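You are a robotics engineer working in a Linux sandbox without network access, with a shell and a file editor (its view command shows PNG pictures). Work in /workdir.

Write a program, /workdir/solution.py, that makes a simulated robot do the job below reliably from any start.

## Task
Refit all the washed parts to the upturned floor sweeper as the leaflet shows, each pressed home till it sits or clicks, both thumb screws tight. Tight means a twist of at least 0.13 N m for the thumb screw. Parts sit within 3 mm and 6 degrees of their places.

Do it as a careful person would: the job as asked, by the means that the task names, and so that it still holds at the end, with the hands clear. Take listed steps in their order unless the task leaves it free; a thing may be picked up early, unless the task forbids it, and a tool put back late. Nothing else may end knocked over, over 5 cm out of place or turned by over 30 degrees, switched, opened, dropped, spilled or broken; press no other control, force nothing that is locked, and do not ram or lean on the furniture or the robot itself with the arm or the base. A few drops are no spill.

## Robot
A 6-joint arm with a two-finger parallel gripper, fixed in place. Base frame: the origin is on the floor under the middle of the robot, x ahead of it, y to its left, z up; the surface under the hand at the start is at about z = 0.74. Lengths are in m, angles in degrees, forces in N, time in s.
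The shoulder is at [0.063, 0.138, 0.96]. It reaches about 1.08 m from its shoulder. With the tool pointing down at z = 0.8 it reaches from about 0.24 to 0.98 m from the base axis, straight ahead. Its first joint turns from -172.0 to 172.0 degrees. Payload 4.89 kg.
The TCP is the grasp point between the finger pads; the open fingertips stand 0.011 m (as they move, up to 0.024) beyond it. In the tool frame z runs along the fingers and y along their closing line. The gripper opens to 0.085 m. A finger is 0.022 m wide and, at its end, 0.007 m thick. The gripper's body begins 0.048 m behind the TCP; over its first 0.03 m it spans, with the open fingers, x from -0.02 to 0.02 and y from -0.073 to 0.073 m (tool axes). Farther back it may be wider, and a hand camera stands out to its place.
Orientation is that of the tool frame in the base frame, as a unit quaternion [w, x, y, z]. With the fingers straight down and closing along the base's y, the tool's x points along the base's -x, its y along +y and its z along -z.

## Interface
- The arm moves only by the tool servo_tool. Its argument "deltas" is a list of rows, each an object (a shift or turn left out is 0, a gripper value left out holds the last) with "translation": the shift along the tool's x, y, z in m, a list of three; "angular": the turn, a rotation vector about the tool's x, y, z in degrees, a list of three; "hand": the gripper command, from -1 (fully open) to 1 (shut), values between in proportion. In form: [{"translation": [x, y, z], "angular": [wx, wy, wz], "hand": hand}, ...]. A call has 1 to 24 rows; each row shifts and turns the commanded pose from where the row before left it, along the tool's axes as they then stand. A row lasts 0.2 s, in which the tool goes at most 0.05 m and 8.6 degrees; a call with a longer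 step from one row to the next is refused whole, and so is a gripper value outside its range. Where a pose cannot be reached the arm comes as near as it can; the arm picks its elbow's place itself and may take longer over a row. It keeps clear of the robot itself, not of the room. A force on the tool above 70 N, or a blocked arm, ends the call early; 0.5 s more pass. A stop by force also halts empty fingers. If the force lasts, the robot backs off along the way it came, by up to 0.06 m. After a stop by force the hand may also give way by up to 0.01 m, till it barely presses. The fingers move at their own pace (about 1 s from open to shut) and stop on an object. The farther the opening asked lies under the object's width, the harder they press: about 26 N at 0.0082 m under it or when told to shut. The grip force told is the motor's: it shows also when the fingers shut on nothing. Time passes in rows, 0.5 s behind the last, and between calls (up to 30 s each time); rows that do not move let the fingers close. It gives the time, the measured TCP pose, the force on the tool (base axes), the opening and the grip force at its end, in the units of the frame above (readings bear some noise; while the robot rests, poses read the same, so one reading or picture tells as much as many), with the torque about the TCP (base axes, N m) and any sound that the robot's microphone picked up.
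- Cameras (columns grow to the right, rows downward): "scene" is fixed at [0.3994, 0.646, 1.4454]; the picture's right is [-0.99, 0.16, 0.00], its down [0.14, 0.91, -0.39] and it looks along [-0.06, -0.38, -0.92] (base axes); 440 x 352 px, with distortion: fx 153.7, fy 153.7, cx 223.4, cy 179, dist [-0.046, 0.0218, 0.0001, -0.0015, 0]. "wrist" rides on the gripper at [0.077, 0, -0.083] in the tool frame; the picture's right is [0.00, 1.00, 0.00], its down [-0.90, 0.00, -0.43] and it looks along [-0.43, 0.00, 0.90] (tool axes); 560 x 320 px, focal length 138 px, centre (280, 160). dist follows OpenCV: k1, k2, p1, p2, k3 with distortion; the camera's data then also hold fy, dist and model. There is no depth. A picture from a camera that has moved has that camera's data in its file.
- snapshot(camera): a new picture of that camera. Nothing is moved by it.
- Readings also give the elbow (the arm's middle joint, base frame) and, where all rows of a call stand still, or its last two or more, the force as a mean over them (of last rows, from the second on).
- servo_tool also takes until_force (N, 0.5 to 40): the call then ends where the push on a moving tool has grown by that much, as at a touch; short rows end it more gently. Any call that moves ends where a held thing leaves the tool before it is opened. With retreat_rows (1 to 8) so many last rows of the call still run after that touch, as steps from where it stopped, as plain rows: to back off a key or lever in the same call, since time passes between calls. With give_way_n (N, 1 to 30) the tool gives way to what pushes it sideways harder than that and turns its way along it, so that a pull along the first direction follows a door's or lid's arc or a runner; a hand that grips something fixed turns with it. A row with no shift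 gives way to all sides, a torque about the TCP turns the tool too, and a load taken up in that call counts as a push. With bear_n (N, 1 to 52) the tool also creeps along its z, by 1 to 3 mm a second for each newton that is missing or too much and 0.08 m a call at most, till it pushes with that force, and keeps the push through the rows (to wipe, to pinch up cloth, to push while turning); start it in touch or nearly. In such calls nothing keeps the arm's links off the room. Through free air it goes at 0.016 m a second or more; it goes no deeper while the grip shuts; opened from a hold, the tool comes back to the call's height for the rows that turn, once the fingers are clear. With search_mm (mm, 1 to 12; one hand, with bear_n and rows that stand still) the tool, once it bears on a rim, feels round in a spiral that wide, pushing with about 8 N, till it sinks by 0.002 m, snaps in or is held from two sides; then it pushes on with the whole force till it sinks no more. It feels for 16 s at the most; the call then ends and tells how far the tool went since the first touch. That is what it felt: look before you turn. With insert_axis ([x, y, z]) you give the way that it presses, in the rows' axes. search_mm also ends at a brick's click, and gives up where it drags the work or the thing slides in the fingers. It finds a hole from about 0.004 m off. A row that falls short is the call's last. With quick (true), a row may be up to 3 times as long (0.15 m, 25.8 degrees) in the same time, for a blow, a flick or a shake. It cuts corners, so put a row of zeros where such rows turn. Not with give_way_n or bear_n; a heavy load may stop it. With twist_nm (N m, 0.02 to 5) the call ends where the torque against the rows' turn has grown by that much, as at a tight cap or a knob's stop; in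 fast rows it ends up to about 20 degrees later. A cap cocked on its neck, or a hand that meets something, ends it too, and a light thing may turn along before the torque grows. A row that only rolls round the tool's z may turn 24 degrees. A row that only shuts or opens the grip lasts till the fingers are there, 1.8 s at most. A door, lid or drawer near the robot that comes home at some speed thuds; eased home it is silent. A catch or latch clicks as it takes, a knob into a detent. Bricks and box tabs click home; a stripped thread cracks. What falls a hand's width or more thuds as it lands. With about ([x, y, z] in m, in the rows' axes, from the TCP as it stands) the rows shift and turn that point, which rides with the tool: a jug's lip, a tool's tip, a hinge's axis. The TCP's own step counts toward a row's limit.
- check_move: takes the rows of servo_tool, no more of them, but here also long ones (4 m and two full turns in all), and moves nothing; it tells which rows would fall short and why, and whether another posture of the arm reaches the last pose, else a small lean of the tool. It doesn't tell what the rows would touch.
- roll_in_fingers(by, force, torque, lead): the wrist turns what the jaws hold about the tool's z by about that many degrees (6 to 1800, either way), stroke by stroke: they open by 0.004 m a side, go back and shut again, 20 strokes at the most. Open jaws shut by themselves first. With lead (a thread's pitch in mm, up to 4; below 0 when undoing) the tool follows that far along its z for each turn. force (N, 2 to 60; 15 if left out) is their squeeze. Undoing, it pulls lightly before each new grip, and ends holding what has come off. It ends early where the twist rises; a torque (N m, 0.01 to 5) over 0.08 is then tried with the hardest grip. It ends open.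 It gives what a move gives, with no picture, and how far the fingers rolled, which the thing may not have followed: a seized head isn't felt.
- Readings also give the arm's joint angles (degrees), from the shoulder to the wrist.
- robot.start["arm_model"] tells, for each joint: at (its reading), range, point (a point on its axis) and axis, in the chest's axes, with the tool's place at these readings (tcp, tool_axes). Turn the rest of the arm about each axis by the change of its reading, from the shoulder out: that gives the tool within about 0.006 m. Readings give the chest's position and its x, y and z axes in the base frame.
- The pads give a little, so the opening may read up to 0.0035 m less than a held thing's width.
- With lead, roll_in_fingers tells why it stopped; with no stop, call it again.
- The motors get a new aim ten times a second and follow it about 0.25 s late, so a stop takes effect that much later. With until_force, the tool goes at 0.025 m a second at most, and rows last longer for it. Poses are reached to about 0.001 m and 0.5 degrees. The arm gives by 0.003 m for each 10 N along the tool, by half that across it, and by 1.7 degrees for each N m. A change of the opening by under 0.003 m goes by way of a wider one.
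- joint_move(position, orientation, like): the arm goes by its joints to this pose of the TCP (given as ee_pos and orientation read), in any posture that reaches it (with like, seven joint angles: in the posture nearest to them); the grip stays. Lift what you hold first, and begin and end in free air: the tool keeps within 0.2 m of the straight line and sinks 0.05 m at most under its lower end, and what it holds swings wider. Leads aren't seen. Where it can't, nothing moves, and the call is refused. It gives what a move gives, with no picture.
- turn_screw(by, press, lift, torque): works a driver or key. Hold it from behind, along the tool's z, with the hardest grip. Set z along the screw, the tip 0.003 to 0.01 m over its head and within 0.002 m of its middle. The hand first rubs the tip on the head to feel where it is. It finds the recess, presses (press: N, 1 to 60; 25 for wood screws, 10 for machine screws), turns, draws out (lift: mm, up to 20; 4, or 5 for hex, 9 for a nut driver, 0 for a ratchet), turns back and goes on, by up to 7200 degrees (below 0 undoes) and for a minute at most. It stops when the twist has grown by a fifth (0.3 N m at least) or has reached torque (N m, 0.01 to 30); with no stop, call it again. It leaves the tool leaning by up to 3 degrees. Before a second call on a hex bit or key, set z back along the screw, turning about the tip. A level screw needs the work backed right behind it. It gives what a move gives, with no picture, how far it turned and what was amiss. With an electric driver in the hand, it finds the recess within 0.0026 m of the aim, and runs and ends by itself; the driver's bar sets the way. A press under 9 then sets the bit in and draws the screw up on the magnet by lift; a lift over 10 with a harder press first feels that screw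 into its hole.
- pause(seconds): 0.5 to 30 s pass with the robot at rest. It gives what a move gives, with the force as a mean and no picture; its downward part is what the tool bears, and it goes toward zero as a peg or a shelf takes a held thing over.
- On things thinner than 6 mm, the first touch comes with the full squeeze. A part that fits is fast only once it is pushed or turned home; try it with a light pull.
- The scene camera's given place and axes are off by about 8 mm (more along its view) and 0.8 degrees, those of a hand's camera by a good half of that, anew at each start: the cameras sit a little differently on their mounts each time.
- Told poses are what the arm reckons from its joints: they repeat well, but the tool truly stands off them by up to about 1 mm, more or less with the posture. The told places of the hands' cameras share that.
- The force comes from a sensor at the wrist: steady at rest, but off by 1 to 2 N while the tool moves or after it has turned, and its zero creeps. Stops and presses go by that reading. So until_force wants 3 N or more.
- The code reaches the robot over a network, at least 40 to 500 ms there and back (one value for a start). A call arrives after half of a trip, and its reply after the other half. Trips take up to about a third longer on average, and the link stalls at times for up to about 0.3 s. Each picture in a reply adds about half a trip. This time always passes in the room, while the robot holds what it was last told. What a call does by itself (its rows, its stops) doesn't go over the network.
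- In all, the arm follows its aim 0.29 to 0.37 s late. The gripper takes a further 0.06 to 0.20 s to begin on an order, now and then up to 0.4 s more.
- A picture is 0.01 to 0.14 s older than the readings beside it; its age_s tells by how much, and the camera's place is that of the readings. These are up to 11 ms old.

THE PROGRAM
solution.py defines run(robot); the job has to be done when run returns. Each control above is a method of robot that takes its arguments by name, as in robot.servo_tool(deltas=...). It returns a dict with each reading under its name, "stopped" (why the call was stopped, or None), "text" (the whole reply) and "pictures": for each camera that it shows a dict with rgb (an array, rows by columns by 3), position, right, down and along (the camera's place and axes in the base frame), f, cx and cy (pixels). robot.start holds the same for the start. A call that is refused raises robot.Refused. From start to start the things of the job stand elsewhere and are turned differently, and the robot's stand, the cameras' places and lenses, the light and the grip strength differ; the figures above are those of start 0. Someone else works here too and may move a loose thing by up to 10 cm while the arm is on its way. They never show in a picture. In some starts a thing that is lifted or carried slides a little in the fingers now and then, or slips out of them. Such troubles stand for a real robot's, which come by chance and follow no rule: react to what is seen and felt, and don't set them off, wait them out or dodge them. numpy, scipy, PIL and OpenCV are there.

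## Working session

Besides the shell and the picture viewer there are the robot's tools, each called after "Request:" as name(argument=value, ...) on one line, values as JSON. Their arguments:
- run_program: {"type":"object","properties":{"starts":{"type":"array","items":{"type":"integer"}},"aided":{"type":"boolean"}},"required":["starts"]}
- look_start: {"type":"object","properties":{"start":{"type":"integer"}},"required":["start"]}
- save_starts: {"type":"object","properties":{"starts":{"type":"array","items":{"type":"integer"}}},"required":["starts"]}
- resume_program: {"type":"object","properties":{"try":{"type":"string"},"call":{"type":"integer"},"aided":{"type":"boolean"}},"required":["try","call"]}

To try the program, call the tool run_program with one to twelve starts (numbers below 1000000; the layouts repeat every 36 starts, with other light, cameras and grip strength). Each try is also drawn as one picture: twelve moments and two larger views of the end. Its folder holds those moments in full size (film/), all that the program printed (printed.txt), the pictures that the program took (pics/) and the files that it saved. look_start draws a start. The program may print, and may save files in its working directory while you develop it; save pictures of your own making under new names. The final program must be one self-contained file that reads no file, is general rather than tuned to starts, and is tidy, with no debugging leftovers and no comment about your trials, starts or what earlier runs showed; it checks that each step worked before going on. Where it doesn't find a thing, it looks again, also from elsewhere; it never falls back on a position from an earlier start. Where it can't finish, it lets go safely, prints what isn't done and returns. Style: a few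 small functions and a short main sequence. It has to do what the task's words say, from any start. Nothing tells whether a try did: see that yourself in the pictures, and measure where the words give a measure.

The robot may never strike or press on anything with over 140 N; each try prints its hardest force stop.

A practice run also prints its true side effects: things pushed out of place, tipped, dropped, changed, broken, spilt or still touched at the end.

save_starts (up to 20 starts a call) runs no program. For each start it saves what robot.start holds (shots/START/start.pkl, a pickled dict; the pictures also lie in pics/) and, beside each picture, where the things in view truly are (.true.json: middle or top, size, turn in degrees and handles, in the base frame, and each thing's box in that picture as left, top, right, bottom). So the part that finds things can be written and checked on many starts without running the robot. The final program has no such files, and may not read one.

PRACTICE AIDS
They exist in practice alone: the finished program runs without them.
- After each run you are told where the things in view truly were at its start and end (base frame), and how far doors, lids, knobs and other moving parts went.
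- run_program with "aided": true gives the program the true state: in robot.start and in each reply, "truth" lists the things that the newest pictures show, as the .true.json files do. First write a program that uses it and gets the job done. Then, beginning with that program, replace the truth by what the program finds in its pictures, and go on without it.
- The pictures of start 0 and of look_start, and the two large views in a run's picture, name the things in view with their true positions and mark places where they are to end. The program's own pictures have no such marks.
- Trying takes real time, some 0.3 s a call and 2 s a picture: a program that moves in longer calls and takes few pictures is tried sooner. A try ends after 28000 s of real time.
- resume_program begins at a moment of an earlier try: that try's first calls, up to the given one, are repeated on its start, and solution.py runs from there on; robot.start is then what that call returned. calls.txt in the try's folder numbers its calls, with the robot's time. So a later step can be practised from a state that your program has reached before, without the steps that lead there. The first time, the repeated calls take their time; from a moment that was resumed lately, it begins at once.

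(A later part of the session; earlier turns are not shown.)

```bash
cd /workdir && cat src/00_head* src/10_geometry* src/20_models*
```

```text
"""Refit the washed parts to the upturned floor sweeper, in the leaflet's order.

Lengths are in mm, angles in degrees, forces in N; poses are 4 x 4 matrices in the base frame.
"""
from collections import namedtuple
from functools import lru_cache
from itertools import product

import cv2
import numpy as np
from scipy.optimize import least_squares
from scipy.spatial import ConvexHull, cKDTree
from scipy.spatial.transform import Rotation

FAR = 1e6
SIDES = (-1, 1)
TABLE_Z = 740.0
PLATE = 62.0  # height of the sweeper's upturned plate over the table
RAMPS = {  # each colour from shade to full light
    'wood': [(14, 9, 4), (40, 30, 17), (110, 87, 59), (200, 165, 120), (205, 185, 155)],
    'black': [(0, 0, 0), (66, 64, 64)],
    'white': [(72, 68, 62), (252, 248, 244)],
    'red': [(30, 1, 0), (90, 11, 7), (160, 46, 40), (220, 72, 66), (246, 126, 117)],
    'orange': [(30, 7, 2), (110, 45, 15), (205, 113, 48), (248, 152, 70)],
    'yellow': [(38, 23, 1), (110, 77, 13), (205, 175, 72), (250, 222, 96)],
    'green': [(5, 18, 2), (29, 69, 22), (57, 109, 52), (108, 202, 109)],
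    'teal': [(2, 16, 16), (23, 67, 66), (50, 110, 110), (80, 190, 190), (170, 230, 230)],
    'blue': [(3, 6, 18), (14, 33, 68), (50, 92, 165), (126, 160, 215)],
}
COLOURS = list(RAMPS)
# ---------------------------------------------------------------- poses

def pose(x=0.0, y=0.0, z=0.0, rx=0.0, ry=0.0, rz=0.0):
    """A 4 x 4 pose from a shift (mm) and a rotation vector (degrees)."""
    T = np.eye(4)
    T[:3, :3] = cv2.Rodrigues(np.radians([rx, ry, rz], dtype=float))[0]
    T[:3, 3] = x, y, z
    return T


def inv(T):
    return np.linalg.inv(T)


def apply(T, points):
    return np.asarray(points, float) @ T[:3, :3].T + T[:3, 3]


def shifted(T, x=0.0, y=0.0, z=0.0):
    return pose(x, y, z) @ T


def swing(a, b):
    """The rotation vector of the least turn from direction a to direction b."""
    axis = np.cross(a, b)
    return unit(axis) * np.degrees(np.arctan2(norm(axis), np.dot(a, b)))


def turn_of(T):
    return Rotation.from_matrix(T[:3, :3]).as_rotvec(degrees=True)


def yaw_of(T):
    return np.degrees(np.arctan2(T[1, 0], T[0, 0]))


def wrap(angle, period=360.0):
    return (angle + period / 2) % period - period / 2


def norm(v):
    return np.linalg.norm(v, axis=-1)


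def unit(v):
    return v / np.maximum(norm(v), 1e-12)[..., None]


# ---------------------------------------------------------------- shapes

def prism(outline, lo, hi, colour, axis=2):
    """A convex outline drawn out along an axis: (near face, far face, colour)."""
    ends = [np.insert(np.array(outline, float), axis, at, axis=1) for at in (lo, hi)]
    return ends[0], ends[1], colour


def box(w, d, lo, hi, colour, x=0.0, y=0.0):
    return prism([(x + i * w / 2, y + j * d / 2) for i, j in ((1, 1), (-1, 1), (-1, -1), (1, -1))], lo, hi, colour)


def block(w, d, lo, hi, cut, colour):
    """A box with its upright edges cut off."""
    half = [(w / 2, cut - d / 2), (w / 2, d / 2 - cut), (w / 2 - cut, d / 2), (cut - w / 2, d / 2)]
    return prism(half + [(-x, -y) for x, y in half], lo, hi, colour)


def arc(radius, a=0.0, b=0.0, half=False):
    t = np.linspace(0, np.pi, 13) if half else np.linspace(0, 2 * np.pi, 24 if radius < 50 else 96, endpoint=False)
    return np.c_[a + radius * np.cos(t), b + radius * np.sin(t)]


def moved(T, solid):
    return apply(T, solid[0]), apply(T, solid[1]), solid[2]


class Shape:
    """A union of coloured prisms, with points spread along the edges of all but the first `blunt` ones."""

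    def __init__(self, *solids, spacing=2.0, most=99, blunt=0, holed=False):
        self.prisms, self.holed = solids, holed
        self.solids = [np.vstack(s[:2]) for s in solids]
        self.corners = np.vstack(self.solids)
        self.colours = np.array([COLOURS.index(s[2]) for s in solids])
        self.middle = np.average([s.mean(0) for s in self.solids], 0, [ConvexHull(s).volume for s in self.solids])
        self.radius = norm(self.corners).max()
        planes, self.first, edges = [], [], []
        for near, far, _ in solids:
            up = unit(far[0] - near[0])
            sides = unit(np.cross(np.roll(near, -1, 0) - near, up))
            sides *= np.sign(sides[0] @ (near[0] - near.mean(0)))
            self.first.append(len(planes))
            planes += [(*n, n @ p) for n, p in [(-up, near[0]), (up, far[0]), *zip(sides, near)]]
            for i, side in enumerate(sides):
                j = (i + 1) % len(sides)
                for a, b, other in ((near[i], near[j], -up), (far[i], far[j], up), (near[i], far[i], sides[i - 1])):
                    count = min(max(1, int(norm(b - a) / spacing) - 1), most) * (len(self.first) > blunt)
                    edges += [(a + (b - a) * (k + 1) / (count + 1), unit(b - a), side, other) for k in range(count)]
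        self.planes = np.array(planes)
        self.points, self.tangents, self.face_a, self.face_b = np.array(edges).transpose(1, 0, 2)

    def cast(self, T, rays):
        """Depth, colour and face at which camera rays meet the shape, whose pose before the camera is T."""
        normals = self.planes[:, :3] @ T[:3, :3].T
        slope = rays @ normals.T + 1e-12
        depth = (self.planes[:, 3] + normals @ T[:3, 3]) / slope
        enter = np.maximum.reduceat(np.where(slope < 0, depth, 0), self.first, axis=1)
        leave = np.minimum.reduceat(np.where(slope > 0, depth, FAR), self.first, axis=1)
        hit = np.where(enter < leave, enter, FAR)
        nearest = hit.min(1)
        faces = self.planes[(depth == nearest[:, None]).argmax(1), :3]
        return nearest, np.where(nearest < FAR, self.colours[hit.argmin(1)], -1), faces

    def screen(self, T, rays):
        """The depth beyond which the shape hides things; the black of a holed shape hides nothing."""
        depth, colours, _ = self.cast(T, rays)
        return np.where(self.holed & (colours == COLOURS.index('black')), FAR, depth)

    def distance(self, T, points):
        """A lower bound for each point's distance from the shape at pose T; below 0 inside."""
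        over = apply(inv(T), points) @ self.planes[:, :3].T - self.planes[:, 3]
        return np.maximum.reduceat(over, self.first, axis=1).min(1)

    def settled(self, T, floor):
        """The pose in which the shape comes to rest on a level floor when it is let go at T."""
        faces, down = ConvexHull(self.corners - self.middle).equations, -T[2, :3]
        for _ in range(4):
            down = faces[(faces[:, :3] @ down / faces[:, 3]).argmin(), :3]
        centre = apply(T, self.middle)
        T = pose(*centre, *swing(T[:3, :3] @ down, (0, 0, -1))) @ pose(*-centre) @ T
        return shifted(T, z=floor - apply(T, self.corners)[:, 2].min())


def tip_depth(opening):
    """How far the fingertips stand beyond the TCP at this opening."""
    return np.sqrt(57.15 ** 2 - (opening / 2 - 5.4) ** 2) - 32.8


@lru_cache(maxsize=None)
def hand_shape(opening):
    tip, half = tip_depth(opening), opening / 2
    finger = [(half, tip), (half + 7, tip), (half + 15, tip - 17), (half + 15, tip - 38), (half, tip - 38)]
    knuckle = [(half, tip - 17), (half + 15, tip - 17), (half + 35, tip - 38), (half, tip - 44)]
    link = [(half + 35, tip - 38), (75, -70), (0, -70), (half - 2, tip - 44)]
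    return Shape(box(76, 150, -90, -46, 'black'), *[
        prism([(s * y, z) for y, z in outline], -width / 2, width / 2, 'black', 0)
        for s in SIDES for outline, width in ((finger, 22), (knuckle, 27), (link, 40))], spacing=6.0)
# ---------------------------------------------------------------- the things of the job

POCKETS = [  # width, length, x, y, depth
    (111, 51, 0, 102, 32), (119, 13, 0, 63, 9), (178, 60, 0, 16, 18), (32, 76, 118, 16, 28), (32, 76, -118, 16, 28),
    (69, 38, 0, -62, 25), (31, 31, 0, -121, 14), (6, 6, 64, -62, 20), (6, 6, -64, -62, 20)]
WELLS = [(136, 44, 0, 16, 40), (17, 29, 79.5, 16, 30), (17, 29, -79.5, 16, 30)]
SWEEPER = Shape(prism(arc(147.8), -PLATE, 0, 'white'),
                *[box(w, d, 0, 0.01, 'black', x, y) for w, d, x, y, _ in POCKETS], spacing=3.0, holed=True)
HOLLOWS = Shape(*[box(w, d, -depth, 500, 'black', x, y) for w, d, x, y, depth in POCKETS + WELLS], spacing=FAR)
CAMERA = Shape(box(70, 50, -110, -68, 'black', x=63), spacing=8.0)
SHEET = pose(z=5, rx=60)  # the sheet in the frame of the leaflet's stand
LEAFLET = Shape(moved(SHEET, box(420, 300, -2, 0, 'white', y=150)), box(420, 193, 0, 4, 'white', y=94.5),
                prism([(2, 4), (120, 208), (170, 4)], -130, 130, 'white', 0), spacing=6.0)
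LEAFLET_PICTURES = [(u, v, 31) for u in (-161, -80, 0, 81, 161) for v in (128, 216)] + [
    (-161, 43, 31), (-40, 49, 40), (120, 45, 34)]

SHAPES = {
    'bearing': Shape(box(16, 28, 0, 14, 'yellow'), *[
        prism([(s * 14, 14), (s * 14, 28), (s * 7.5, 28), (s * 4.5, 24), (s * 4.5, 14)], -8, 8, 'yellow', 0)
        for s in SIDES], spacing=1.5),
    'roller': Shape(prism(arc(15.6), -62, 62, 'orange', 0), *[solid for s in SIDES for solid in (
        prism(arc(17), s * 62, s * 66, 'orange', 0), prism(arc(4)[::3], s * 66, s * 86, 'white', 0))], most=7),
    'guard': Shape(*[solid for s in SIDES for solid in (
        box(192, 14.5, 8, 12, 'black', y=s * 28.75), box(27, 43, 8, 12, 'black', x=s * 82.5),
        box(177, 8, 0, 8, 'black', y=s * 25.5), box(19.5, 43, 0, 8, 'black', x=s * 78.75),
        box(12, 24, 12, 26, 'orange', x=s * 82))], spacing=3.0),
    'wiper': Shape(box(118, 12, 0, 9, 'white'), box(114, 4, 9, 26, 'white')),
    'cup': Shape(box(104, 44, 0, 3, 'teal'), box(3, 44, 3, 30, 'teal'), *[solid for s in SIDES for solid in (
        box(110, 3, 0, 44, 'teal', y=s * 23.5), box(3, 44, 0, 44, 'teal', x=s * 53.5))], spacing=3.0),
    'battery': Shape(block(68, 37, 0, 37, 2.5, 'green'), box(56, 26, 37, 37.01, 'white')),
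    'filter': Shape(box(48.6, 42, 0, 19, 'yellow'), box(42.6, 36, 19, 19.01, 'white'), box(12, 18, 19.01, 35, 'yellow')),
    'lid': Shape(box(110, 50, 5, 13, 'teal'), box(103, 43, 0, 5, 'teal')),
    'cover': Shape(box(76, 45, 0, 15, 'black'), *[solid for s in SIDES for solid in (
        box(36, 22, 0, 4, 'black', x=s * 56), prism(arc(4, s * 64), 4, 4.01, 'wood'))]),
    'screw': Shape(prism(arc(11.9), 20, 32, 'red'), prism(arc(2.5)[::3], 0, 20, 'wood')),
    'caster': Shape(block(30, 30, 0, 25, 1.6, 'white'), prism(arc(12.2, 0, 30), -7, 7, 'black', 0),
                    prism(arc(7.4, 0, 30), -7.2, 7.2, 'white', 0), spacing=1.5),
    'wheel': Shape(box(31, 75, 0, 30, 'blue'), prism(arc(28, 0, 30, True), -9, 9, 'black', 0),
                   prism(arc(18.4, 0, 30, True), -9.2, 9.2, 'white', 0)),
    'brush': Shape(prism(arc(11), 0, 16, 'green'), *[
        moved(pose(rz=a) @ pose(z=7.3, ry=-22), solid) for a in (30, 150, 270) for solid in (
            box(12, 4, -2, 2, 'green', x=15), prism([(21, -1.8), (37, -3.5), (37, 3.5), (21, 1.8)], -0.6, 0.6, 'black'))]),
    'tray': Shape(box(200, 88, 0, 20, 'white', y=-19.5), spacing=3.0),
}
ATTITUDES = [pose(), pose(rx=180), pose(rx=90), pose(ry=90)]
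SURE = {'brush': 0.5}  # scores from which a find counts, where that isn't 0.7

PINCHES = {  # where the pads take each kind of part, the best first: sideways offset, height, turn about z, width
    'bearing': [(3.5, 24.5, 0, 28), (-3.5, 24.5, 0, 28), (0, 14, 0, 28), (0, 10, 90, 16)],
    'roller': [(0, 1, 0, 34)],
    'guard': [(0, 11.5, 0, 72)],
    'wiper': [(0, 19, 0, 4), (0, 6, 0, 12)],
    'cup': [(0, 38, 0, 50), (0, 22, 0, 50)],
    'battery': [(0, 30, 0, 37), (0, 30, 90, 68), (0, 18, 0, 37), (0, 18, 90, 68)],
    'filter': [(0, 28, 90, 12), (0, 28, 0, 18), (0, 12, 0, 42), (0, 12, 90, 48.6)],
    'lid': [(0, 10, 0, 50)],
    'cover': [(0, 8, 0, 45), (0, 11.5, 90, 76)],
    'screw': [(0, 26.5, turn + 7.5, 24) for turn in range(0, 180, 15)],
    'caster': [(0, 20, 90, 30), (0, 20, 0, 30)],
    'wheel': [(0, 25, 90, 31), (0, 24, 0, 75)],
    'brush': [(7.7, 9, turn, 23.5) for turn in (30, 150, 270)],
}
TURNS = {'screw': 15, 'brush': 120}  # the turn after which a part looks the same, where that isn't 180
CLICKING = ('guard', 'wiper', 'cup', 'lid', 'caster', 'wheel', 'brush')

# A step gives the part's place on the plate; the heights over that place at which the part first meets the sweeper (entry)
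# and is safely guided (inside); and how high (top) and where along its length (presses) it is pressed.
Step = namedtuple('Step', 'kind place entry inside top presses')
STEPS = [  # in the leaflet's order
    *[Step('bearing', (s * 79.5, 16, -30), 30, 8, 28.3, [-s * 3.5]) for s in SIDES],
    Step('roller', (0, 16, -12), 29, 9, 16.6, [0]),
    Step('guard', (0, 16, -8), 8, 5, 26, [-82, 82]),
    Step('wiper', (0, 63, -8), 8, 5, 26, [0]),
    Step('cup', (0, 102, -32), 32, 26, 30, [0]),
    Step('battery', (0, -62, -26), 26, 20, 37, [0]),
    *[Step('filter', (s * 26.6, 102, -28), 40, 15, 35, [0]) for s in SIDES],
    Step('lid', (0, 102, 8), 5, 2.8, 13.3, [0]),
    Step('cover', (0, -62, 0), 11, 6, 15, [0]),
    *[Step('screw', (s * 64, -62, -7), 11, 5.3, 32, []) for s in SIDES],
    Step('caster', (0, -121, -12), 12, 8, 42.8, [0]),
    *[Step('wheel', (s * 118, 16, -28), 28, 22, 59, [0]) for s in SIDES],
    *[Step('brush', (s * 84, -106, 0), 10, 6, 16.2, [0]) for s in SIDES]]


@lru_cache(maxsize=1)
def assembly(count):
    """The sweeper as it looks after so many steps. Its rounded rim gives no sharp edge."""
    parts = [moved(pose(*step.place), solid) for step in STEPS[:count] for solid in SHAPES[step.kind].prisms]
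    return Shape(*SWEEPER.prisms, *parts, spacing=3.0, most=16, blunt=1)
```

```bash
cd /workdir && cat src/30_vision* src/35_find* src/40_arm*
```

```text
# ---------------------------------------------------------------- pictures

def grid(*axes):
    return np.stack(np.meshgrid(*axes, indexing='ij'), -1).reshape(-1, len(axes)).astype(float)


def sample(image, pixels, outside=0.0, method=cv2.INTER_LINEAR):
    where = pixels.reshape(-1, pixels.shape[-2], 2).astype(np.float32)
    values = cv2.remap(image, where, None, method, borderValue=(outside,) * 4)
    return values.reshape(pixels.shape[:-1] + image.shape[2:])


@lru_cache(maxsize=None)
def colour_table():
    """For each of 64 x 64 x 64 shades, the chance that it is each of the colours."""
    shades = grid(*[np.arange(1.5, 256, 4)] * 3)
    lines = [np.vstack([np.linspace(a, b, 40) for a, b in zip(ramp, ramp[1:])]) for ramp in RAMPS.values()]
    off = np.stack([cKDTree(line).query(shades)[0] for line in lines], 1)
    odds = (1 + (off / (5 + 0.06 * shades.max(1, keepdims=True))) ** 2) ** -3
    return (odds / (odds.sum(1, keepdims=True) + 0.002)).astype(np.float32)


class Lens:
    """What is learnt about a camera: how it sits on its mount, and its colour cast."""

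    def __init__(self):
        self.mount, self.tint = np.eye(4), np.ones(3)


class View:
    """A picture with the camera's pose and the hand's."""

    def __init__(self, picture, lens, tool=None, opening=85.0):
        self.rgb, self.lens, self.tool = picture['rgb'], lens, tool
        self.hand = hand_shape(round(opening))
        self.told = np.eye(4)
        axes = np.array([picture['right'], picture['down'], picture['along']]).T
        self.told[:3, :3] = Rotation.from_matrix(axes).as_matrix()
        self.told[:3, 3] = 1000 * np.array(picture['position'])
        self.f, self.centre = picture['f'], np.array([picture['cx'], picture['cy']]) - 0.5
        self.dist = picture.get('dist', (0, 0))
        self.smooth = cv2.GaussianBlur(self.rgb.astype(np.float32), (0, 0), 0.7)

    @property
    def camera(self):
        return self.told @ self.lens.mount

    def pixels(self, points):
        """Where points, given before the camera, lie in the picture."""
        q = points[..., :2] / np.maximum(points[..., 2:], 1.0)
        if self.dist[0]:
            r2 = (q ** 2).sum(-1, keepdims=True)
            q = q * (1 + self.dist[0] * r2 + self.dist[1] * r2 ** 2)
        return q * self.f + self.centre

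    def project(self, points):
        return self.pixels(apply(inv(self.camera), points))

    def rays(self, pixels):
        return np.c_[(pixels - self.centre) / self.f, np.ones(len(pixels))]

    def inside(self, pixels, margin=3):
        return ((pixels > margin) & (pixels < np.array(self.rgb.shape[1::-1]) - 1 - margin)).all(-1)

    def chances(self, values):
        """The chance of each colour for these pixel values."""
        return colour_table()[(values / (4 * self.lens.tint)).astype(int).clip(0, 63) @ (4096, 64, 1)]

    def covered(self, things=(), grow=2):
        """The mask of pixels that the hand or these (shape, pose) pairs cover."""
        mask = np.zeros(self.rgb.shape[:2], np.uint8)
        for shape, T in list(things) + ([] if self.tool is None else [(self.hand, self.tool)]):
            local = inv(self.camera) @ T
            for corners in shape.solids:
                q = self.pixels(in_front(apply(local, corners))).round().astype(np.int32)
                if len(q):
                    cv2.fillConvexPoly(mask, cv2.convexHull(q), 1)
        return cv2.dilate(mask, np.ones((2 * grow + 1,) * 2)) > 0


def in_front(corners, near=10.0):
    """The corners of a convex solid once all that lies behind the camera is cut off."""
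    front, back = corners[corners[:, 2] > near], corners[corners[:, 2] <= near, None]
    cuts = front + (back - front) * (front[:, 2:] - near) / (front - back)[..., 2:]
    return np.vstack([front, cuts.reshape(-1, 3)])


# ---------------------------------------------------------------- fitting shapes to their edges

def visible_edges(shape, T, view, others):
    """The shape's edge points that show in the view, their pixels and normals, and the colours and faces on both sides."""
    local = inv(view.camera) @ T
    points, to_eye = apply(local, shape.points), inv(local)[:3, 3] - shape.points
    front_a, front_b = (shape.face_a * to_eye).sum(1) > 0, (shape.face_b * to_eye).sum(1) > 0
    pixels = view.pixels(points)
    index = np.flatnonzero((front_a | front_b) & (points[:, 2] > 20) & view.inside(pixels))
    points, pixels = points[index], pixels[index]
    along = unit(view.pixels(points + 0.1 * shape.tangents[index] @ local[:3, :3].T) - pixels)
    normals = along[:, ::-1] * (1, -1)
    casts = [shape.cast(local, view.rays(pixels + s * 0.2 * normals)) for s in SIDES]
    depths, colours, faces = (np.stack(both, 1) for both in zip(*casts))
    rise = np.diff(faces @ T[2, :3])[:, 0]
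    keep = np.flatnonzero(((colours[:, 0] != colours[:, 1]) | (abs(rise) > 0.7) & (colours[:, 0] >= 0))
                          & (shape.cast(local, view.rays(pixels))[0] > points[:, 2] - 0.1))
    for (other, place, slack), s in product([(view.hand, view.tool, 15)] + [(*o, -3) for o in others], SIDES):
        depth = other.screen(inv(view.camera) @ place, view.rays(pixels[keep] + s * 2.5 * normals[keep]))
        keep = keep[depth > points[keep, 2] + slack]
    return shape.points[index[keep]], pixels[keep], normals[keep], colours[keep], rise[keep]


def measure_edges(shape, T, view, others, reach):
    """Where the edges truly lie: the points, their normals and pixels in the picture, and how clearly each shows."""
    points, pixels, normals, colours, rise = visible_edges(shape, T, view, others)
    if not len(points):
        return points, normals, pixels, rise
    steps = np.arange(-reach - 2, reach + 2.01, 0.5)
    line = pixels[:, None] + normals[:, None] * steps[:, None]
    across = normals[:, None, ::-1] * (1, -1)
    profile = sum(sample(view.smooth, line + k * across, method=cv2.INTER_CUBIC) for k in (-0.8, 0, 0.8)) / 3
    slope, rows = norm(profile[:, 5:-3] - profile[:, 3:-5]), np.arange(len(points))
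    chances = view.chances(profile)
    first, second = (chances[rows, :, c] * (c >= 0)[:, None] for c in colours.T)
    change = np.maximum(first[:, :-8] - first[:, 8:], second[:, 8:] - second[:, :-8])
    crease, black = colours[:, :1] == colours[:, 1:], colours == COLOURS.index('black')
    lighter = np.where(crease, rise[:, None], -np.diff(1.0 * black)) * (profile[:, 6:-2] - profile[:, 2:-6]).sum(2) > 0
    own = np.where(crease, np.sqrt(first[:, :-8] * second[:, 8:]), np.where(black[:, :1], first[:, :-8], second[:, 8:]))
    score = np.maximum(~crease * change, 0.6 * lighter * own) * slope / (slope + 8)
    score = score[:, 1:-1] * (slope[:, 1:-1] >= slope[:, 2:]) * (slope[:, 1:-1] > slope[:, :-2])
    at = (score / (1 + 0.5 * (steps[5:-5] / reach) ** 2)).argmax(1)
    before, peak, after = slope[rows, at], slope[rows, at + 1], slope[rows, at + 2]
    shift = steps[5:-5][at] + (0.25 * (before - after) / np.minimum(before - 2 * peak + after, -1e-6)).clip(-0.5, 0.5)
    return points, normals, pixels + normals * shift[:, None], score[rows, at].clip(0, 1)


def fit_edges(shape, T, views, slack, reaches, others=(), pivot=None, lens=None):
    """Refine a pose, and the mount of `lens` if given; gives the pose and the share of edges that bear it out.

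    `slack` says how far the pose may shift along and turn about the axes of `pivot`.
    """
    x = np.zeros(6 if lens is None else 12)
    pivot = pose(*apply(T, shape.middle)) if pivot is None else pivot
    mount = views[0].lens.mount

    def placed(x):
        if lens is not None:
            lens.mount = mount @ pose(*10 * x[6:])
        return pivot @ pose(*x[:6] * slack) @ inv(pivot) @ T

    def misses(x):
        P = placed(x)
        return np.concatenate([((v.project(apply(P, p)) - q) * n).sum(1) for v, (p, n, q, _) in zip(views, seen)])

    for reach in reaches:
        seen = [measure_edges(shape, placed(x), view, others, reach) for view in views]
        clear = np.concatenate([edges[3] for edges in seen])
        slopes = np.stack([misses(x + 0.005 * e) - misses(x - 0.005 * e) for e in np.eye(len(x))], 1) * 100
        miss = misses(x)
        for scale in reach * np.array([0.6, 0.4, 0.3, 0.2, 0.2, 0.2]):
            weighted = slopes.T * clear ** 2 / (1 + (miss / scale) ** 2)
            step = np.linalg.solve(weighted @ slopes + np.eye(len(x)), -weighted @ miss - x)
            x, miss = x + step, miss + slopes @ step
    return placed(x), ((abs(miss) < 0.7) & (clear > 0.15)).sum() / (len(miss) + 5)
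# ---------------------------------------------------------------- finding things

def sweeper_pattern():
    points = grid(np.arange(-140, 141, 14), np.arange(-134, 141, 14), [0])
    points = points[norm(points) < 143]
    return points, np.any([(abs(points[:, 0] - x) < w / 2) & (abs(points[:, 1] - y) < d / 2) for w, d, x, y, _ in POCKETS], 0)


def leaflet_pattern():
    points = grid(np.linspace(-201, 201, 31), np.arange(8, 260, 14), [0])
    dark = np.any([norm(points - (u, v, 0)) < r for u, v, r in LEAFLET_PICTURES], 0)
    return apply(SHEET, points), dark


def match_pattern(pattern, views, centre, span, yaws, step):
    """How well a light and dark pattern matches the views at best, and its pose then, on the level of `centre`."""
    points, dark = pattern
    shades = [np.where(v.covered(), -1, np.sqrt(cv2.blur(v.smooth.min(2), (2, 2)))).astype(np.float32) for v in views]
    best = (-1.0, None)
    for _ in range(2):
        places = centre + grid(*[np.arange(-span, span + 1, step)] * 2, [0])
        for yaw in yaws:
            world, scores = (places[:, None] + apply(pose(rz=yaw), points)).astype(np.float32), 0
            for view, shade in zip(views, shades):
                seen = sample(shade, view.project(world), -1, cv2.INTER_NEAREST)
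                valid = seen >= 0
                count = valid.sum(1, keepdims=True) + 1e-6
                a = (seen - (seen * valid).sum(1, keepdims=True) / count) * valid
                b = ((dark * valid).sum(1, keepdims=True) / count - dark) * valid
                scores += (a * b).sum(1) / np.sqrt(((a * a).sum(1) + count[:, 0]) * len(dark) * dark.var()) / len(views)
            if scores.max() > best[0]:
                best = (scores.max(), pose(*places[scores.argmax()], rz=yaw))
        centre, span, step, yaws = best[1][:3, 3], 1.5 * step, step / 4, yaw_of(best[1]) + np.arange(-9, 10, 1.5)
    return best


def tint_of(sweeper, views):
    """The camera's colour cast, read off the sweeper's grey plate."""
    points, dark = sweeper_pattern()
    values = np.vstack([sample(v.smooth, v.project(apply(sweeper, points[~dark]))) for v in views])
    values = values[(values.mean(1) > 60) & (values.max(1) < 245)]
    return np.median(values / values.mean(1, keepdims=True), 0)


def likeness(shape, T, views, others=()):
    """How well the pictures bear out the shape at pose T, up to 1: its colours within its outline and not around it."""
    scores, weights = [], []
    for view in views:
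        outline = view.project(apply(T, shape.corners))
        low, high = (np.clip(q, 0, np.array(view.rgb.shape[1::-1]) - 1) for q in (outline.min(0) - 5, outline.max(0) + 5))
        step = int(np.sqrt(np.prod(high - low)) / 50) + 1
        columns, rows = (np.arange(int(a), int(b) + 1, step) for a, b in zip(low, high))
        rays = view.rays(grid(columns, rows))
        depth, colours, _ = shape.cast(inv(view.camera) @ T, rays)
        shown = ~view.covered()[rows][:, columns].T.ravel()
        for other, place in others:
            shown &= other.screen(inv(view.camera) @ place, rays) >= depth - 3
        inner = colours >= 0
        ring = shown & ~inner & (cv2.dilate(inner.reshape(len(columns), -1).astype(np.uint8), np.ones((7, 7))).ravel() > 0)
        chances = view.chances(view.smooth[rows][:, columns].transpose(1, 0, 2).reshape(-1, 3))
        patches = [chances[shown & (colours == c), c] for c in set(shape.colours) - {0}]
        sizes = np.sqrt([len(p) for p in patches]) + 1e-6
        scores.append(sum(p.sum() / s for p, s in zip(patches, sizes)) / sizes.sum()
                      - chances[ring, shape.colours[0]].sum() / (ring.sum() + 1))
        weights.append(np.sqrt((shown & inner).sum()) * (shown & inner).sum() / (inner.sum() + 1))
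    return np.dot(scores, weights) / (sum(weights) + 1)


class Plan:
    """The colours of an area as seen from above, merged from several views for a given height."""
    CELL = 4.0

    def __init__(self, views, frame, width, depth, hidden):
        self.views, self.frame, self.layers = views, frame, {}
        xs, ys = np.arange(-width, width, self.CELL), np.arange(-depth, depth, self.CELL)
        self.cells = apply(frame, grid(xs, ys, [0])).reshape(len(xs), len(ys), 3)
        self.shown = [(~v.covered(hidden)).astype(np.float32) for v in views]

    def layer(self, z):
        if z not in self.layers:
            self.cells[..., 2], total, weights = z, 0, 0.002
            for view, shown in zip(self.views, self.shown):
                pixels = view.project(self.cells)
                weight = (sample(shown, pixels) * unit(view.camera[:3, 3] - self.cells)[..., 2] ** 4)[..., None]
                total, weights = total + weight * view.chances(sample(view.smooth, pixels)), weights + weight
            self.layers[z] = (total / weights).astype(np.float32)
        return self.layers[z]

    def table_outline(self):
        wood = cv2.morphologyEx((self.layer(TABLE_Z)[..., 0] > 0.85).astype(np.uint8), cv2.MORPH_OPEN, np.ones((5, 5)))
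        _, labels, stats, _ = cv2.connectedComponentsWithStats(wood)
        return cv2.convexHull(self.cells[(stats[labels, 4] > 0.15 * wood.sum()) & (wood > 0), :2].astype(np.float32))

    def guesses(self, shape, rest):
        """Poses, the likeliest first, of a shape that lies as at `rest` but anywhere and turned any way."""
        rest = shifted(rest, *-apply(rest, shape.middle)[:2])
        corners = apply(rest, shape.corners)
        z = 8 * round((corners[:, 2].max() + apply(rest, shape.middle)[2]) / 16)
        half = int((norm(corners[:, :2]).max() + 14) / self.CELL)
        points = grid(*[np.arange(-half, half + 1) * self.CELL] * 2, [z])
        colours = sorted(set(shape.colours) | {0})
        looks = [shape.cast(shifted(rest, *-eye), points - eye)[1].clip(0) for eye in grid(*[(-900, 0, 900)] * 2, [z + 2500])]
        pattern = np.mean([look[:, None] == colours for look in looks], 0).reshape(2 * half + 1, -1, len(colours))
        near = cv2.dilate((pattern[..., 0] < 0.6).astype(np.float32), np.ones((7, 7)))
        image, maps = self.layer(z)[..., colours], []
        image[..., 0] *= 0.5
        pattern[..., 0] *= 0.5
        for yaw in range(0, 360, 12):
            turn = cv2.getRotationMatrix2D((half, half), yaw, 1)
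            expected, mask = (cv2.warpAffine(a.astype(np.float32), turn, near.shape, borderMode=cv2.BORDER_REPLICATE)
                              for a in (pattern, near))
            miss = cv2.filter2D((image ** 2).sum(2), -1, mask) + (mask[..., None] * expected ** 2).sum()
            miss -= 2 * sum(cv2.filter2D(image[..., k], -1, mask * expected[..., k]) for k in range(len(colours)))
            maps.append(1 - miss / (mask * ((expected[..., 1:] ** 2).sum(2) + (0.5 - expected[..., 0]) ** 2)).sum())
        best, which = np.max(maps, 0), np.argmax(maps, 0)
        peaks = np.argwhere((best == cv2.dilate(best, np.ones((9, 9)))) & (best > 0.3))
        return [pose(*self.cells[i, j, :2], rz=yaw_of(self.frame) + 12 * which[i, j]) @ rest
                for i, j in sorted(peaks, key=lambda peak: -best[tuple(peak)])]


def best_views(shape, T, views, hidden, count=4):
    """The nearest views in which the shape isn't hidden."""
    centre = apply(T, shape.middle)
    ranked = []
    for view in sorted(views, key=lambda v: norm(v.camera[:3, 3] - centre)):
        points = apply(inv(view.camera) @ T, shape.points[::7])
        shown = view.inside(view.pixels(points))
        for other, place in [(view.hand, view.tool), *hidden]:
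            shown &= other.screen(inv(view.camera) @ place, points) > 0.97
        if shown.mean() > 0.6:
            ranked.append(view)
    return ranked[:count]
# ---------------------------------------------------------------- the arm

DOWN = pose(ry=180)
AXIS = np.array([60.0, 0.0, 960.0])  # where the first two joints' axes meet
UPPER_ARM, FOREARM, WRIST_SIDE, WRIST_OUT, WRIST_TO_TCP = 425.0, 392.0, 134.0, 100.0, 242.0


class Trouble(Exception):
    """Something didn't work."""


def bearing_of(point):
    return np.degrees(np.arctan2(point[1] - AXIS[1], point[0] - AXIS[0]))


def split(T):
    """A tool pose as its place, its lean (a level rotation vector) and its spin relative to the arm."""
    lean = swing((0, 0, -1), T[:3, 2])
    yaw = yaw_of(pose(0, 0, 0, *-lean) @ T @ DOWN)
    return np.r_[T[:3, 3], lean[:2], wrap(yaw - bearing_of(T[:3, 3]) + 13)]


def join(x, y, z, lean_x, lean_y, spin):
    return pose(x, y, z, lean_x, lean_y) @ pose(rz=spin + bearing_of((x, y)) - 13) @ DOWN


def between(A, B, step=45.0, turn=7.0):
    """Poses from after A up to B, along which the last joint doesn't wind up."""
    a, b = split(A), split(B)
    swing = abs(b[5] - a[5] + bearing_of(b) - bearing_of(a)) + norm(b[3:5] - a[3:5])
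    count = int(max(norm(b[:3] - a[:3]) / step, swing / turn)) + 1
    yaws = np.linspace(a[5] + bearing_of(a), b[5] + bearing_of(b), count + 1)
    return [join(*p[:5], yaw - bearing_of(p)) for p, yaw in zip(np.linspace(a, b, count + 1), yaws)][1:]


def wrist_points(T):
    """Points along the axes of the wrist and forearm with the tool at T, or None if T is out of easy reach."""
    wrist = T[:3, 3] - WRIST_TO_TCP * T[:3, 2] - AXIS
    if norm(wrist[:2]) < 250:
        return None
    first = np.arctan2(wrist[1], wrist[0]) - np.arcsin(WRIST_SIDE / norm(wrist[:2]))
    side = np.array([-np.sin(first), np.cos(first), 0])
    out = unit(np.cross(T[:3, 2], side))
    end = wrist - WRIST_OUT * out - WRIST_SIDE * side
    span = norm(end)
    if not 150 < span < UPPER_ARM + FOREARM - 8 or out @ T[:3, 0] > 0.96 or abs(split(T)[5]) > 172:
        return None
    along = (UPPER_ARM ** 2 - FOREARM ** 2 + span ** 2) / (2 * span)
    elbow = (end * along + np.cross(end, side) * np.sqrt(UPPER_ARM ** 2 - along ** 2)) / span
    bend = wrist - WRIST_OUT * out
    links = [(wrist + 140 * T[:3, 2], wrist - 25 * T[:3, 2]), (wrist, bend - 25 * out), (bend, end - 25 * side), (end, (end + elbow) / 2)]
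    return AXIS + np.vstack([np.linspace(a, b, 7) for a, b in links])


class Arm:
    """The robot's controls in terms of poses, with its latest readings."""

    def __init__(self, robot):
        self.robot, self.lens, self.heard = robot, Lens(), ''
        self.read(robot.start)

    def read(self, reply):
        w, x, y, z = reply['orientation']
        self.T = pose(*1000 * np.array(reply['ee_pos']), *Rotation.from_quat([x, y, z, w]).as_rotvec(degrees=True))
        self.aim, self.opening, self.force = self.T, 1000 * reply['grip_width'], np.array(reply['force'])
        self.heard += str(reply.get('heard', ''))
        return reply

    def follow(self, poses, opening=None, **options):
        """Run through the poses; gives why a feeling move ended early, or None."""
        for first in range(0, len(poses), 24):
            batch = poses[first:first + 24]
            steps = [inv(A) @ B for A, B in zip([self.aim] + batch, batch)]
            rows = [{'translation': (step[:3, 3] / 1000).tolist(), 'angular': turn_of(step).tolist()} for step in steps]
            if opening is not None:
                rows[0]['hand'] = float(np.clip(1 - opening / 42.5, -1, 1))
            stopped = self.read(self.robot.servo_tool(deltas=rows, **options))['stopped']
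            if stopped and ('left the tool' in stopped or not options):
                raise Trouble(stopped)
            if stopped or 'bear_n' in options:
                return stopped
            lag = inv(batch[-1]) @ self.T
            self.aim = batch[-1] @ pose(*0.4 * lag[:3, 3], *0.4 * turn_of(lag)) if norm(lag[:3, 3]) < 5 else self.T
        return None

    def go(self, T, opening=None, step=45.0, **options):
        return self.follow(between(self.aim, T, step) + [T], opening, **options)

    def feel(self, T, force, step=3.0):
        """Creep to T; gives whether a push of this force stopped the hand."""
        return bool(self.go(T, step=max(step, norm(T[:3, 3] - self.aim[:3, 3]) / 22), until_force=force))

    def grip(self, opening):
        self.follow([self.aim] * 2, opening)

    def look(self):
        return View(self.robot.snapshot(camera='wrist')['pictures']['wrist'], self.lens, self.T, self.opening)
```

```bash
cd /workdir && cat src/50_bench* src/60_handle*
```

```text
# ---------------------------------------------------------------- the bench: what stands where

SNUG = 0.03  # slack for a pose that is known to be level and on the table


class Part:
    def __init__(self, kind, T, score=1.0):
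        if kind == 'roller':
            T = pose(*T[:3, 3], rz=yaw_of(T)) @ pose(ry=-np.degrees(np.arcsin(T[2, 0])))
        self.kind, self.shape, self.T, self.score, self.fitted = kind, SHAPES[kind], T, score, False

    @property
    def centre(self):
        return apply(self.T, self.shape.middle)

    @property
    def doubt(self):
        return SURE.get(self.kind, 0.7) + 0.2 * (self.T[2, 2] < 0.9) - self.score

    def overlaps(self, other):
        return 'tray' not in (self.kind, other.kind) and any(
            (a.shape.distance(a.T, apply(b.T, b.shape.points[::5])) < 4).mean() > 0.3 for a, b in ((self, other), (other, self)))


class Bench:
    """The arm and the things around it."""

    def __init__(self, robot):
        self.arm, self.parts, self.table = Arm(robot), [], pose(rz=-90)
        self.sweeper = self.leaflet = self.outline = self.held = self.in_hand = None

    def fixtures(self):
        return [(SWEEPER, self.sweeper), (LEAFLET, self.leaflet)]

    def near(self, point, reach, but=None):
        """The shapes and poses of the parts within reach of a point."""
        return [(p.shape, p.T) for p in self.parts if p is not but and norm(p.T[:3, 3] - point) < reach + p.shape.radius]

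    def room(self, shape, T, but=None):
        """How far a shape at pose T stays from the table, the sweeper and the parts."""
        points = apply(T, shape.points)
        points = points[points[:, 2] < TABLE_Z + 125]
        gaps = [[25.0], points[:, 2] - TABLE_Z,
                np.maximum(SWEEPER.distance(self.sweeper, points), -HOLLOWS.distance(self.sweeper, points))]
        for other, place in self.near(T[:3, 3], shape.radius, but):
            gaps += [other.distance(place, points), shape.distance(T, apply(place, other.corners))]
        return np.concatenate(gaps).min()

    def load(self):
        """Points all over the hand and what it holds, in the tool's frame."""
        held = [apply(self.in_hand, self.held.shape.corners)] if self.held else []
        return np.vstack([hand_shape(70).points[::3], CAMERA.points[::2]] + held)

    def off_leaflet(self, points):
        across, up, before = apply(inv(self.leaflet @ SHEET), points).T
        return norm(np.c_[abs(across) - 210, up - 300, before].clip(0)).min()

    def allows(self, T):
        """Whether the arm reaches a pose and keeps off the leaflet there."""
        wrist = wrist_points(T)
        if wrist is None or wrist[7:, 2].min() < TABLE_Z + 95:
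            return False
        return self.leaflet is None or self.off_leaflet(wrist) > 52 and self.off_leaflet(apply(T, self.load())) > 6

    def clears(self, T):
        """Whether the hand and what it holds pass over the parts."""
        loads = [(self.held.shape, T @ self.in_hand)] if self.held else []
        return all(self.room(shape, place, self.held) > 2 for shape, place in loads + [(hand_shape(85), T)])

    def route(self, A, B):
        """Poses from A to B that rise over the parts and go round the leaflet."""
        ceiling = 18 + max([TABLE_Z + PLATE + 10] + [apply(p.T, p.shape.corners)[:, 2].max() for p in self.parts if p is not self.held])
        back = -(self.table if self.leaflet is None else self.leaflet)[:2, 1]
        for ways_in in sorted(product(range(0, 400, 70), repeat=2), key=sum):
            a, b = (shifted(T, *by * back, max(0, ceiling - apply(T, self.load())[:, 2].min())) for T, by in zip((A, B), ways_in))
            up, over, down = ([] if np.allclose(P, Q) else between(P, Q, 30 if self.held else 45) for P, Q in ((A, a), (a, b), (b, B)))
            slanting = (up if ways_in[0] else []) + (down if ways_in[1] else [])
            if all(map(self.allows, (up + over + down)[1:])) and all(map(self.clears, slanting)):
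                return up + [a] + over + [b] + down + [B]
        raise Trouble('no way round the leaflet')

    def travel(self, T):
        self.arm.follow(self.route(self.arm.aim, T), None if self.held else 85)

    def look_from(self, x, y, height, spin, lean=0.0):
        """A picture from over this spot, or from as near to it as the arm may go."""
        out = pose(rz=bearing_of((x, y)))[:2, :2]
        poses = (join(*(x, y) - by * out[:, 0], TABLE_Z + height, *-lean * out[:, 1], spin) for by in range(0, 600, 20))
        self.travel(next(filter(self.allows, poses), self.arm.aim))
        return self.arm.look()

    def find_sweeper(self):
        """Find the sweeper and the leaflet, and learn the hand camera's mount and tint on the sweeper's plate."""
        arm, pictures = self.arm, self.arm.robot.start['pictures']
        ahead = np.array([480, 250, TABLE_Z + PLATE])
        hints = [match_pattern(sweeper_pattern(), [view], ahead, 400, range(0, 360, 15), 14)
                 for view in (View(pictures['scene'], Lens()), View(pictures['wrist'], arm.lens, arm.T))]
        spots = [T[:3, 3] for _, T in sorted(hints, key=lambda hint: -hint[0])]
        for spot in spots + [apply(pose(rz=a), (600, 0, ahead[2])) for a in (40, 15, -10, 65)]:
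            views = [self.look_from(*spot[:2], 260, 13)]
            score, T = match_pattern(sweeper_pattern(), views, spot, 180, range(0, 360, 15), 12)
            if score > 0.58:
                break
        else:
            raise Trouble('the sweeper is nowhere to be seen')
        x, y = T[:2, 3]
        out = pose(x, y, TABLE_Z, rz=bearing_of((x, y)) - 90)
        leaning = self.look_from(*apply(out, (0, -30, 0))[:2], 210, 13, 35)
        for spin, height, back, lean in ((-110, 150, 25, 0), (13, 110, 30, 18), (130, 150, 25, 0), (70, 115, -10, -15)):
            arm.go(join(x, y, TABLE_Z + height, 0, 0, spin) @ pose(-back, ry=-lean))
            views.append(arm.look())
        arm.lens.tint = tint_of(T, views)
        slack = (10, 10, 0.01, 0.01, 0.01, 5)
        T, _ = fit_edges(SWEEPER, T, views, slack, (10, 8, 5, 3), lens=arm.lens)
        bare = join(*apply(T, (-70, -35, tip_depth(0))), 0, 0, 70)
        arm.go(shifted(bare, z=15), 0)
        if arm.feel(shifted(bare, z=-15), 4, 1.5):
            T[2, 3] = arm.T[2, 3] - tip_depth(0)
        self.sweeper, share = fit_edges(SWEEPER, T, views, slack, (3, 2, 2), lens=arm.lens)
        log('sweeper', share, vec(self.sweeper), vec(arm.lens.mount), arm.lens.tint)
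        yaws = yaw_of(out) + np.arange(-45, 46, 9)
        self.leaflet = match_pattern(leaflet_pattern(), [leaning], apply(out, (0, 250, 0)), 220, yaws, 14)[1]
        self.table = out @ pose(rz=wrap(yaw_of(self.leaflet) - yaw_of(out)) / 2)

    def track(self, view, others=()):
        """Update the sweeper's pose, and that of the fitted parts, from a view."""
        fitted = [part for part in self.parts if part.fitted]
        shape, slack = assembly(len(fitted)), (5, 5, 0.05, 0.01, 0.01, 2)
        T, share = fit_edges(shape, self.sweeper, [view], slack, (3, 2, 1.5), others)
        if share < 0.45:
            again = fit_edges(shape, self.sweeper, [view], slack, (14, 9, 5, 3, 2, 1.5), others)
            T, share = max((T, share), again, key=lambda fit: fit[1])
        log('track', share, vec(inv(self.sweeper) @ T))
        for part in fitted:
            part.T = T @ inv(self.sweeper) @ part.T
        self.sweeper = T

    def check(self, kind, T, views, but=None):
        """The part that the views show near pose T, flat on the table or not, with a score that tells how surely."""
        shape = SHAPES[kind]
        others = self.fixtures() + self.near(T[:3, 3], shape.radius + 20, but)
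        views = best_views(shape, T, views, self.fixtures())
        if not views:
            return Part(kind, T, 0.0)
        fits = []
        for start, give in [(shape.settled(T, TABLE_Z), SNUG), (T, 6.0)][:len(views)]:
            P, share = fit_edges(shape, start, views, (10, 10, give, give, give, 15), (6, 4, 2, 1.5), others)
            fits.append(Part(kind, P, share + likeness(shape, P, views, others) - 0.1 * (give > SNUG)))
        return max(fits, key=lambda part: part.score)

    def missing(self):
        kinds = [step[0] for step in STEPS] + ['tray']
        return [kind for kind in SHAPES if kinds.count(kind) > sum(part.kind == kind for part in self.parts)]

    def spot(self, plan, kinds, attitudes):
        """Add the missing parts of these kinds that the plan's views show."""
        found = []
        self.outline = plan.table_outline() if self.outline is None else self.outline
        for kind, attitude in product(kinds, attitudes):
            guesses = [T for T in plan.guesses(SHAPES[kind], SHAPES[kind].settled(attitude, TABLE_Z))
                       if cv2.pointPolygonTest(self.outline, tuple(T[:2, 3]), True) > -10][:4]
            if kind == 'tray':
                guesses += [pose(*p.T[:2, 3], TABLE_Z, rz=yaw_of(p.T) + turn)
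                            for p in self.parts if p.kind == 'roller' for turn in (0, 180)]
            found += [self.check(kind, T, plan.views) for T in guesses]
        for part in sorted(found, key=lambda p: -p.score):
            if part.doubt < 0 and part.kind in self.missing() and not any(map(part.overlaps, self.parts)):
                log('found', part.kind, part.score, vec(part.T))
                self.parts.append(part)

    def survey(self, shift=0.0):
        """Look the table over for the missing parts."""
        right = [(90, -130, 0), (380, -50, -90), (400, 190, -90), (330, 330, 90), (330, 70, 90)]
        views = [self.look_from(*apply(self.table, (x + shift, y, 0))[:2], 210, 13 + spin)
                 for x, y, spin in [(-x, y, -spin) for x, y, spin in right[::-1]] + right]
        self.leaflet, _ = fit_edges(LEAFLET, self.leaflet, views, (10, 10, SNUG, SNUG, SNUG, 4), (6, 4, 2), [(SWEEPER, self.sweeper)])
        plan = Plan(views, self.table @ pose(y=90), 660, 400, self.fixtures())
        self.spot(plan, [kind for kind in self.missing() if kind not in ('screw', 'tray')], ATTITUDES[:1])
        self.spot(plan, set(self.missing()) & {'tray'}, ATTITUDES[:1])
        self.spot(plan, self.missing(), ATTITUDES)

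    def search(self, point):
        """Look afresh at the loose parts round a point, and for those that are missing."""
        over = pose(*point, rz=bearing_of(point))
        views = [self.look_from(*apply(over, (x, y, 0))[:2], 190, 13 + spin) for x, y, spin in ((10, -20, 80), (-10, 0, 0), (10, 20, -80))]
        for part in [p for p in self.parts if not p.fitted and p.kind != 'tray' and norm((p.centre - point)[:2]) < 120]:
            seen = self.check(part.kind, part.T, views, part)
            log('recheck', part.kind, seen.score, vec(inv(part.T) @ seen.T))
            part.T = seen.T
            if seen.doubt > 0.2:
                self.parts.remove(part)
        self.spot(Plan(views, over, 260, 260, self.fixtures()), self.missing(), ATTITUDES)

    def loose(self, kind):
        """The nearest loose part of this kind."""
        for shift in (50, -50, None):
            parts = [part for part in self.parts if part.kind == kind and not part.fitted]
            if parts:
                return min(parts, key=lambda part: norm(part.centre - AXIS))
            if shift:
                self.survey(shift)
        raise Trouble(f'no {kind} is to be seen')

    def free_spots(self, part):
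        """Spots on the table, to either side of the sweeper, with room for this part and the hand."""
        points = apply(self.table, grid(np.arange(-480, 481, 20), np.arange(-200, 201, 20), [8]))
        gaps = [shape.distance(T, points) for shape, T in self.near(AXIS, FAR, part)] + [
            SWEEPER.distance(self.sweeper, points) - 20, LEAFLET.distance(self.leaflet, points) - 40, 900 - norm((points - AXIS)[:, :2]),
            [cv2.pointPolygonTest(self.outline, tuple(point[:2]), True) for point in points]]
        merit = np.min(gaps, 0).clip(max=part.shape.radius + 60) - 0.03 * norm(points - part.centre)
        return [half[m.argmax()] for half, m in zip(np.array_split(points, 2), np.array_split(merit, 2))]
# ---------------------------------------------------------------- choosing a grip

BITE = 5.0  # how far the fingertips reach beyond the middle of a pinch
HOVER = 55.0
Move = namedtuple('Move', 'grip goal final')  # a final goal is in the sweeper's frame; any other is a rest on the table


class Grip:
    """A way to hold a part: the tool's pose in the part's frame, and the width between the pads.

    A skewed grip comes at the part turned about the upright; the part turns into line as the fingers shut.
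    """

    def __init__(self, rank, pinch, flip, lean, slide, skew):
        offset, height, turn, self.width = pinch
        self.rank, self.skew, self.cost = rank, skew, abs(slide) + 2 * abs(skew)
        self.gape = min(85, self.width + 10 + abs(skew))
        self.pads = pose(slide, 0, tip_depth(self.width) - BITE)
        self.tool, self.approach = (pose(rz=turn) @ pose(offset, 0, height, rz=flip + by) @ DOWN @ pose(ry=lean) @ inv(self.pads)
                                    for by in (0, skew))

    def fits(self, shape):
        return all(hand_shape(round(opening)).distance(T, shape.points).min() > gap
                   for T, opening, gap in ((self.tool, self.width + 3, 0), (self.approach, self.gape, 1.5)))

    def cramp(self, bench, part, tool, opening):
        """The cost of too little room for the hand with the fingers up to this wide."""
        return cramp(min(bench.room(shape, tool, part) for shape in (hand_shape(round(self.width)), hand_shape(round(opening)), CAMERA)))


@lru_cache(maxsize=None)
def grips_of(kind):
    ways = list(product((0, 180), range(-140, 141, 10), (0, -6, 6), [0] if kind == 'screw' else range(-36, 37, 12)))
    return [Grip(0 if kind in TURNS else rank, pinch, *way) for rank, pinch in enumerate(PINCHES[kind]) for way in ways]


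def lean_of(tool):
    return np.degrees(np.arccos(np.clip(-tool[2, 2], -1, 1)))


def strain(tool):
    return lean_of(tool) + 300 * abs(tool[2, 1]) + max(0, abs(split(tool)[5]) - 90) / 20


def cramp(room):
    return 20 * max(0, 0.5 - room)


def flips_left(kind, T):
    """How many quarter turns in the hand a part that lies like this needs to stand upright."""
    level = any(abs((T @ pose(rz=pinch[2]))[2, 1]) < 0.4 for pinch in PINCHES[kind])
    return 0 if T[2, 2] > 0.7 else 1 if T[2, 2] > -0.7 and level else 2


def rests(bench, part):
    """Poses on the table that bring the part nearer to being fitted, each with its cost."""
    spots = bench.free_spots(part)
    for attitude in ATTITUDES:
        rest = part.shape.settled(attitude, TABLE_Z)
        rest, flips = shifted(rest, *-apply(rest, part.shape.middle)[:2]), flips_left(part.kind, rest)
        if flips < max(1, flips_left(part.kind, part.T)):
            for spot, yaw in product(spots, range(0, 360, 45)):
                goal = pose(*spot[:2], rz=yaw) @ rest
                yield 100 * (1 + flips) + 0.02 * norm(spot - part.centre) + cramp(bench.room(part.shape, shifted(goal, z=8), part) - 7), goal


def holds(part):
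    """The grips that suit the way the part lies, the best first, each with its cost."""
    tools = [(part.T @ grip.approach, grip) for grip in grips_of(part.kind)]
    return sorted([(grip.cost + strain(T), grip) for T, grip in tools if T[2, 2] < -0.47 and abs(T[2, 1]) < 0.4], key=lambda hold: hold[0])


def taking_cost(bench, part, grip):
    tool = part.T @ grip.approach
    if bench.held:
        return 0
    return grip.cramp(bench, part, tool, grip.gape) if within_reach(bench, tool) and grip.fits(part.shape) else FAR


def within_reach(bench, tool):
    return all(bench.allows(shifted(tool, z=z)) for z in (0, HOVER / 2, HOVER))


def ending_cost(part, grip, tool, final):
    """The cost of letting go at this tool pose. Only a screw goes into its place at a slant; the way to a rest wants a deep hold."""
    if not final:
        return strain(tool) + 2 * norm((grip.tool @ grip.pads)[:3, 3] - part.shape.middle)
    return FAR if grip.skew or lean_of(tool) > (42 if part.kind == 'screw' else 12) else 2 * strain(tool) + 10 * grip.rank


def choose(bench, part, grips, step=None):
    """The best move for a part: to its place in this step if there's a good grip for that, else to a rest on the table."""
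    goals = [(0, bench.sweeper @ pose(*step.place), step.inside - 1, True)] if step else []
    goals += [(cost, goal, 3, False) for cost, goal in sorted(rests(bench, part), key=lambda rest: rest[0])]
    turns = np.array([pose(rz=turn) for turn in range(0, 360, TURNS.get(part.kind, 180))])
    least, best = FAR, None
    for cost, grip in grips:
        cost += taking_cost(bench, part, grip) if cost < least else 0
        for extra, goal, lift, final in [goal for goal in goals if cost + goal[0] < least]:
            for turn in turns[(goal @ turns @ grip.tool)[:, 2, 2] < -0.6]:
                tool = shifted(goal @ turn @ grip.tool, z=lift)
                total = cost + extra + ending_cost(part, grip, tool, final)
                if total < least and within_reach(bench, tool):
                    total += grip.cramp(bench, part, tool, grip.width + 4 if final else grip.gape)
                    if total < least:
                        least, best = total, Move(grip, (pose(*step.place) if final else goal) @ turn, final)
    if not best:
        raise Trouble(f'no way to hold the {part.kind}')
    log('grip', part.kind, least, best.final, vec(best.grip.tool @ DOWN), vec(best.goal))
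    bench.cost = least  # log
    return best
```

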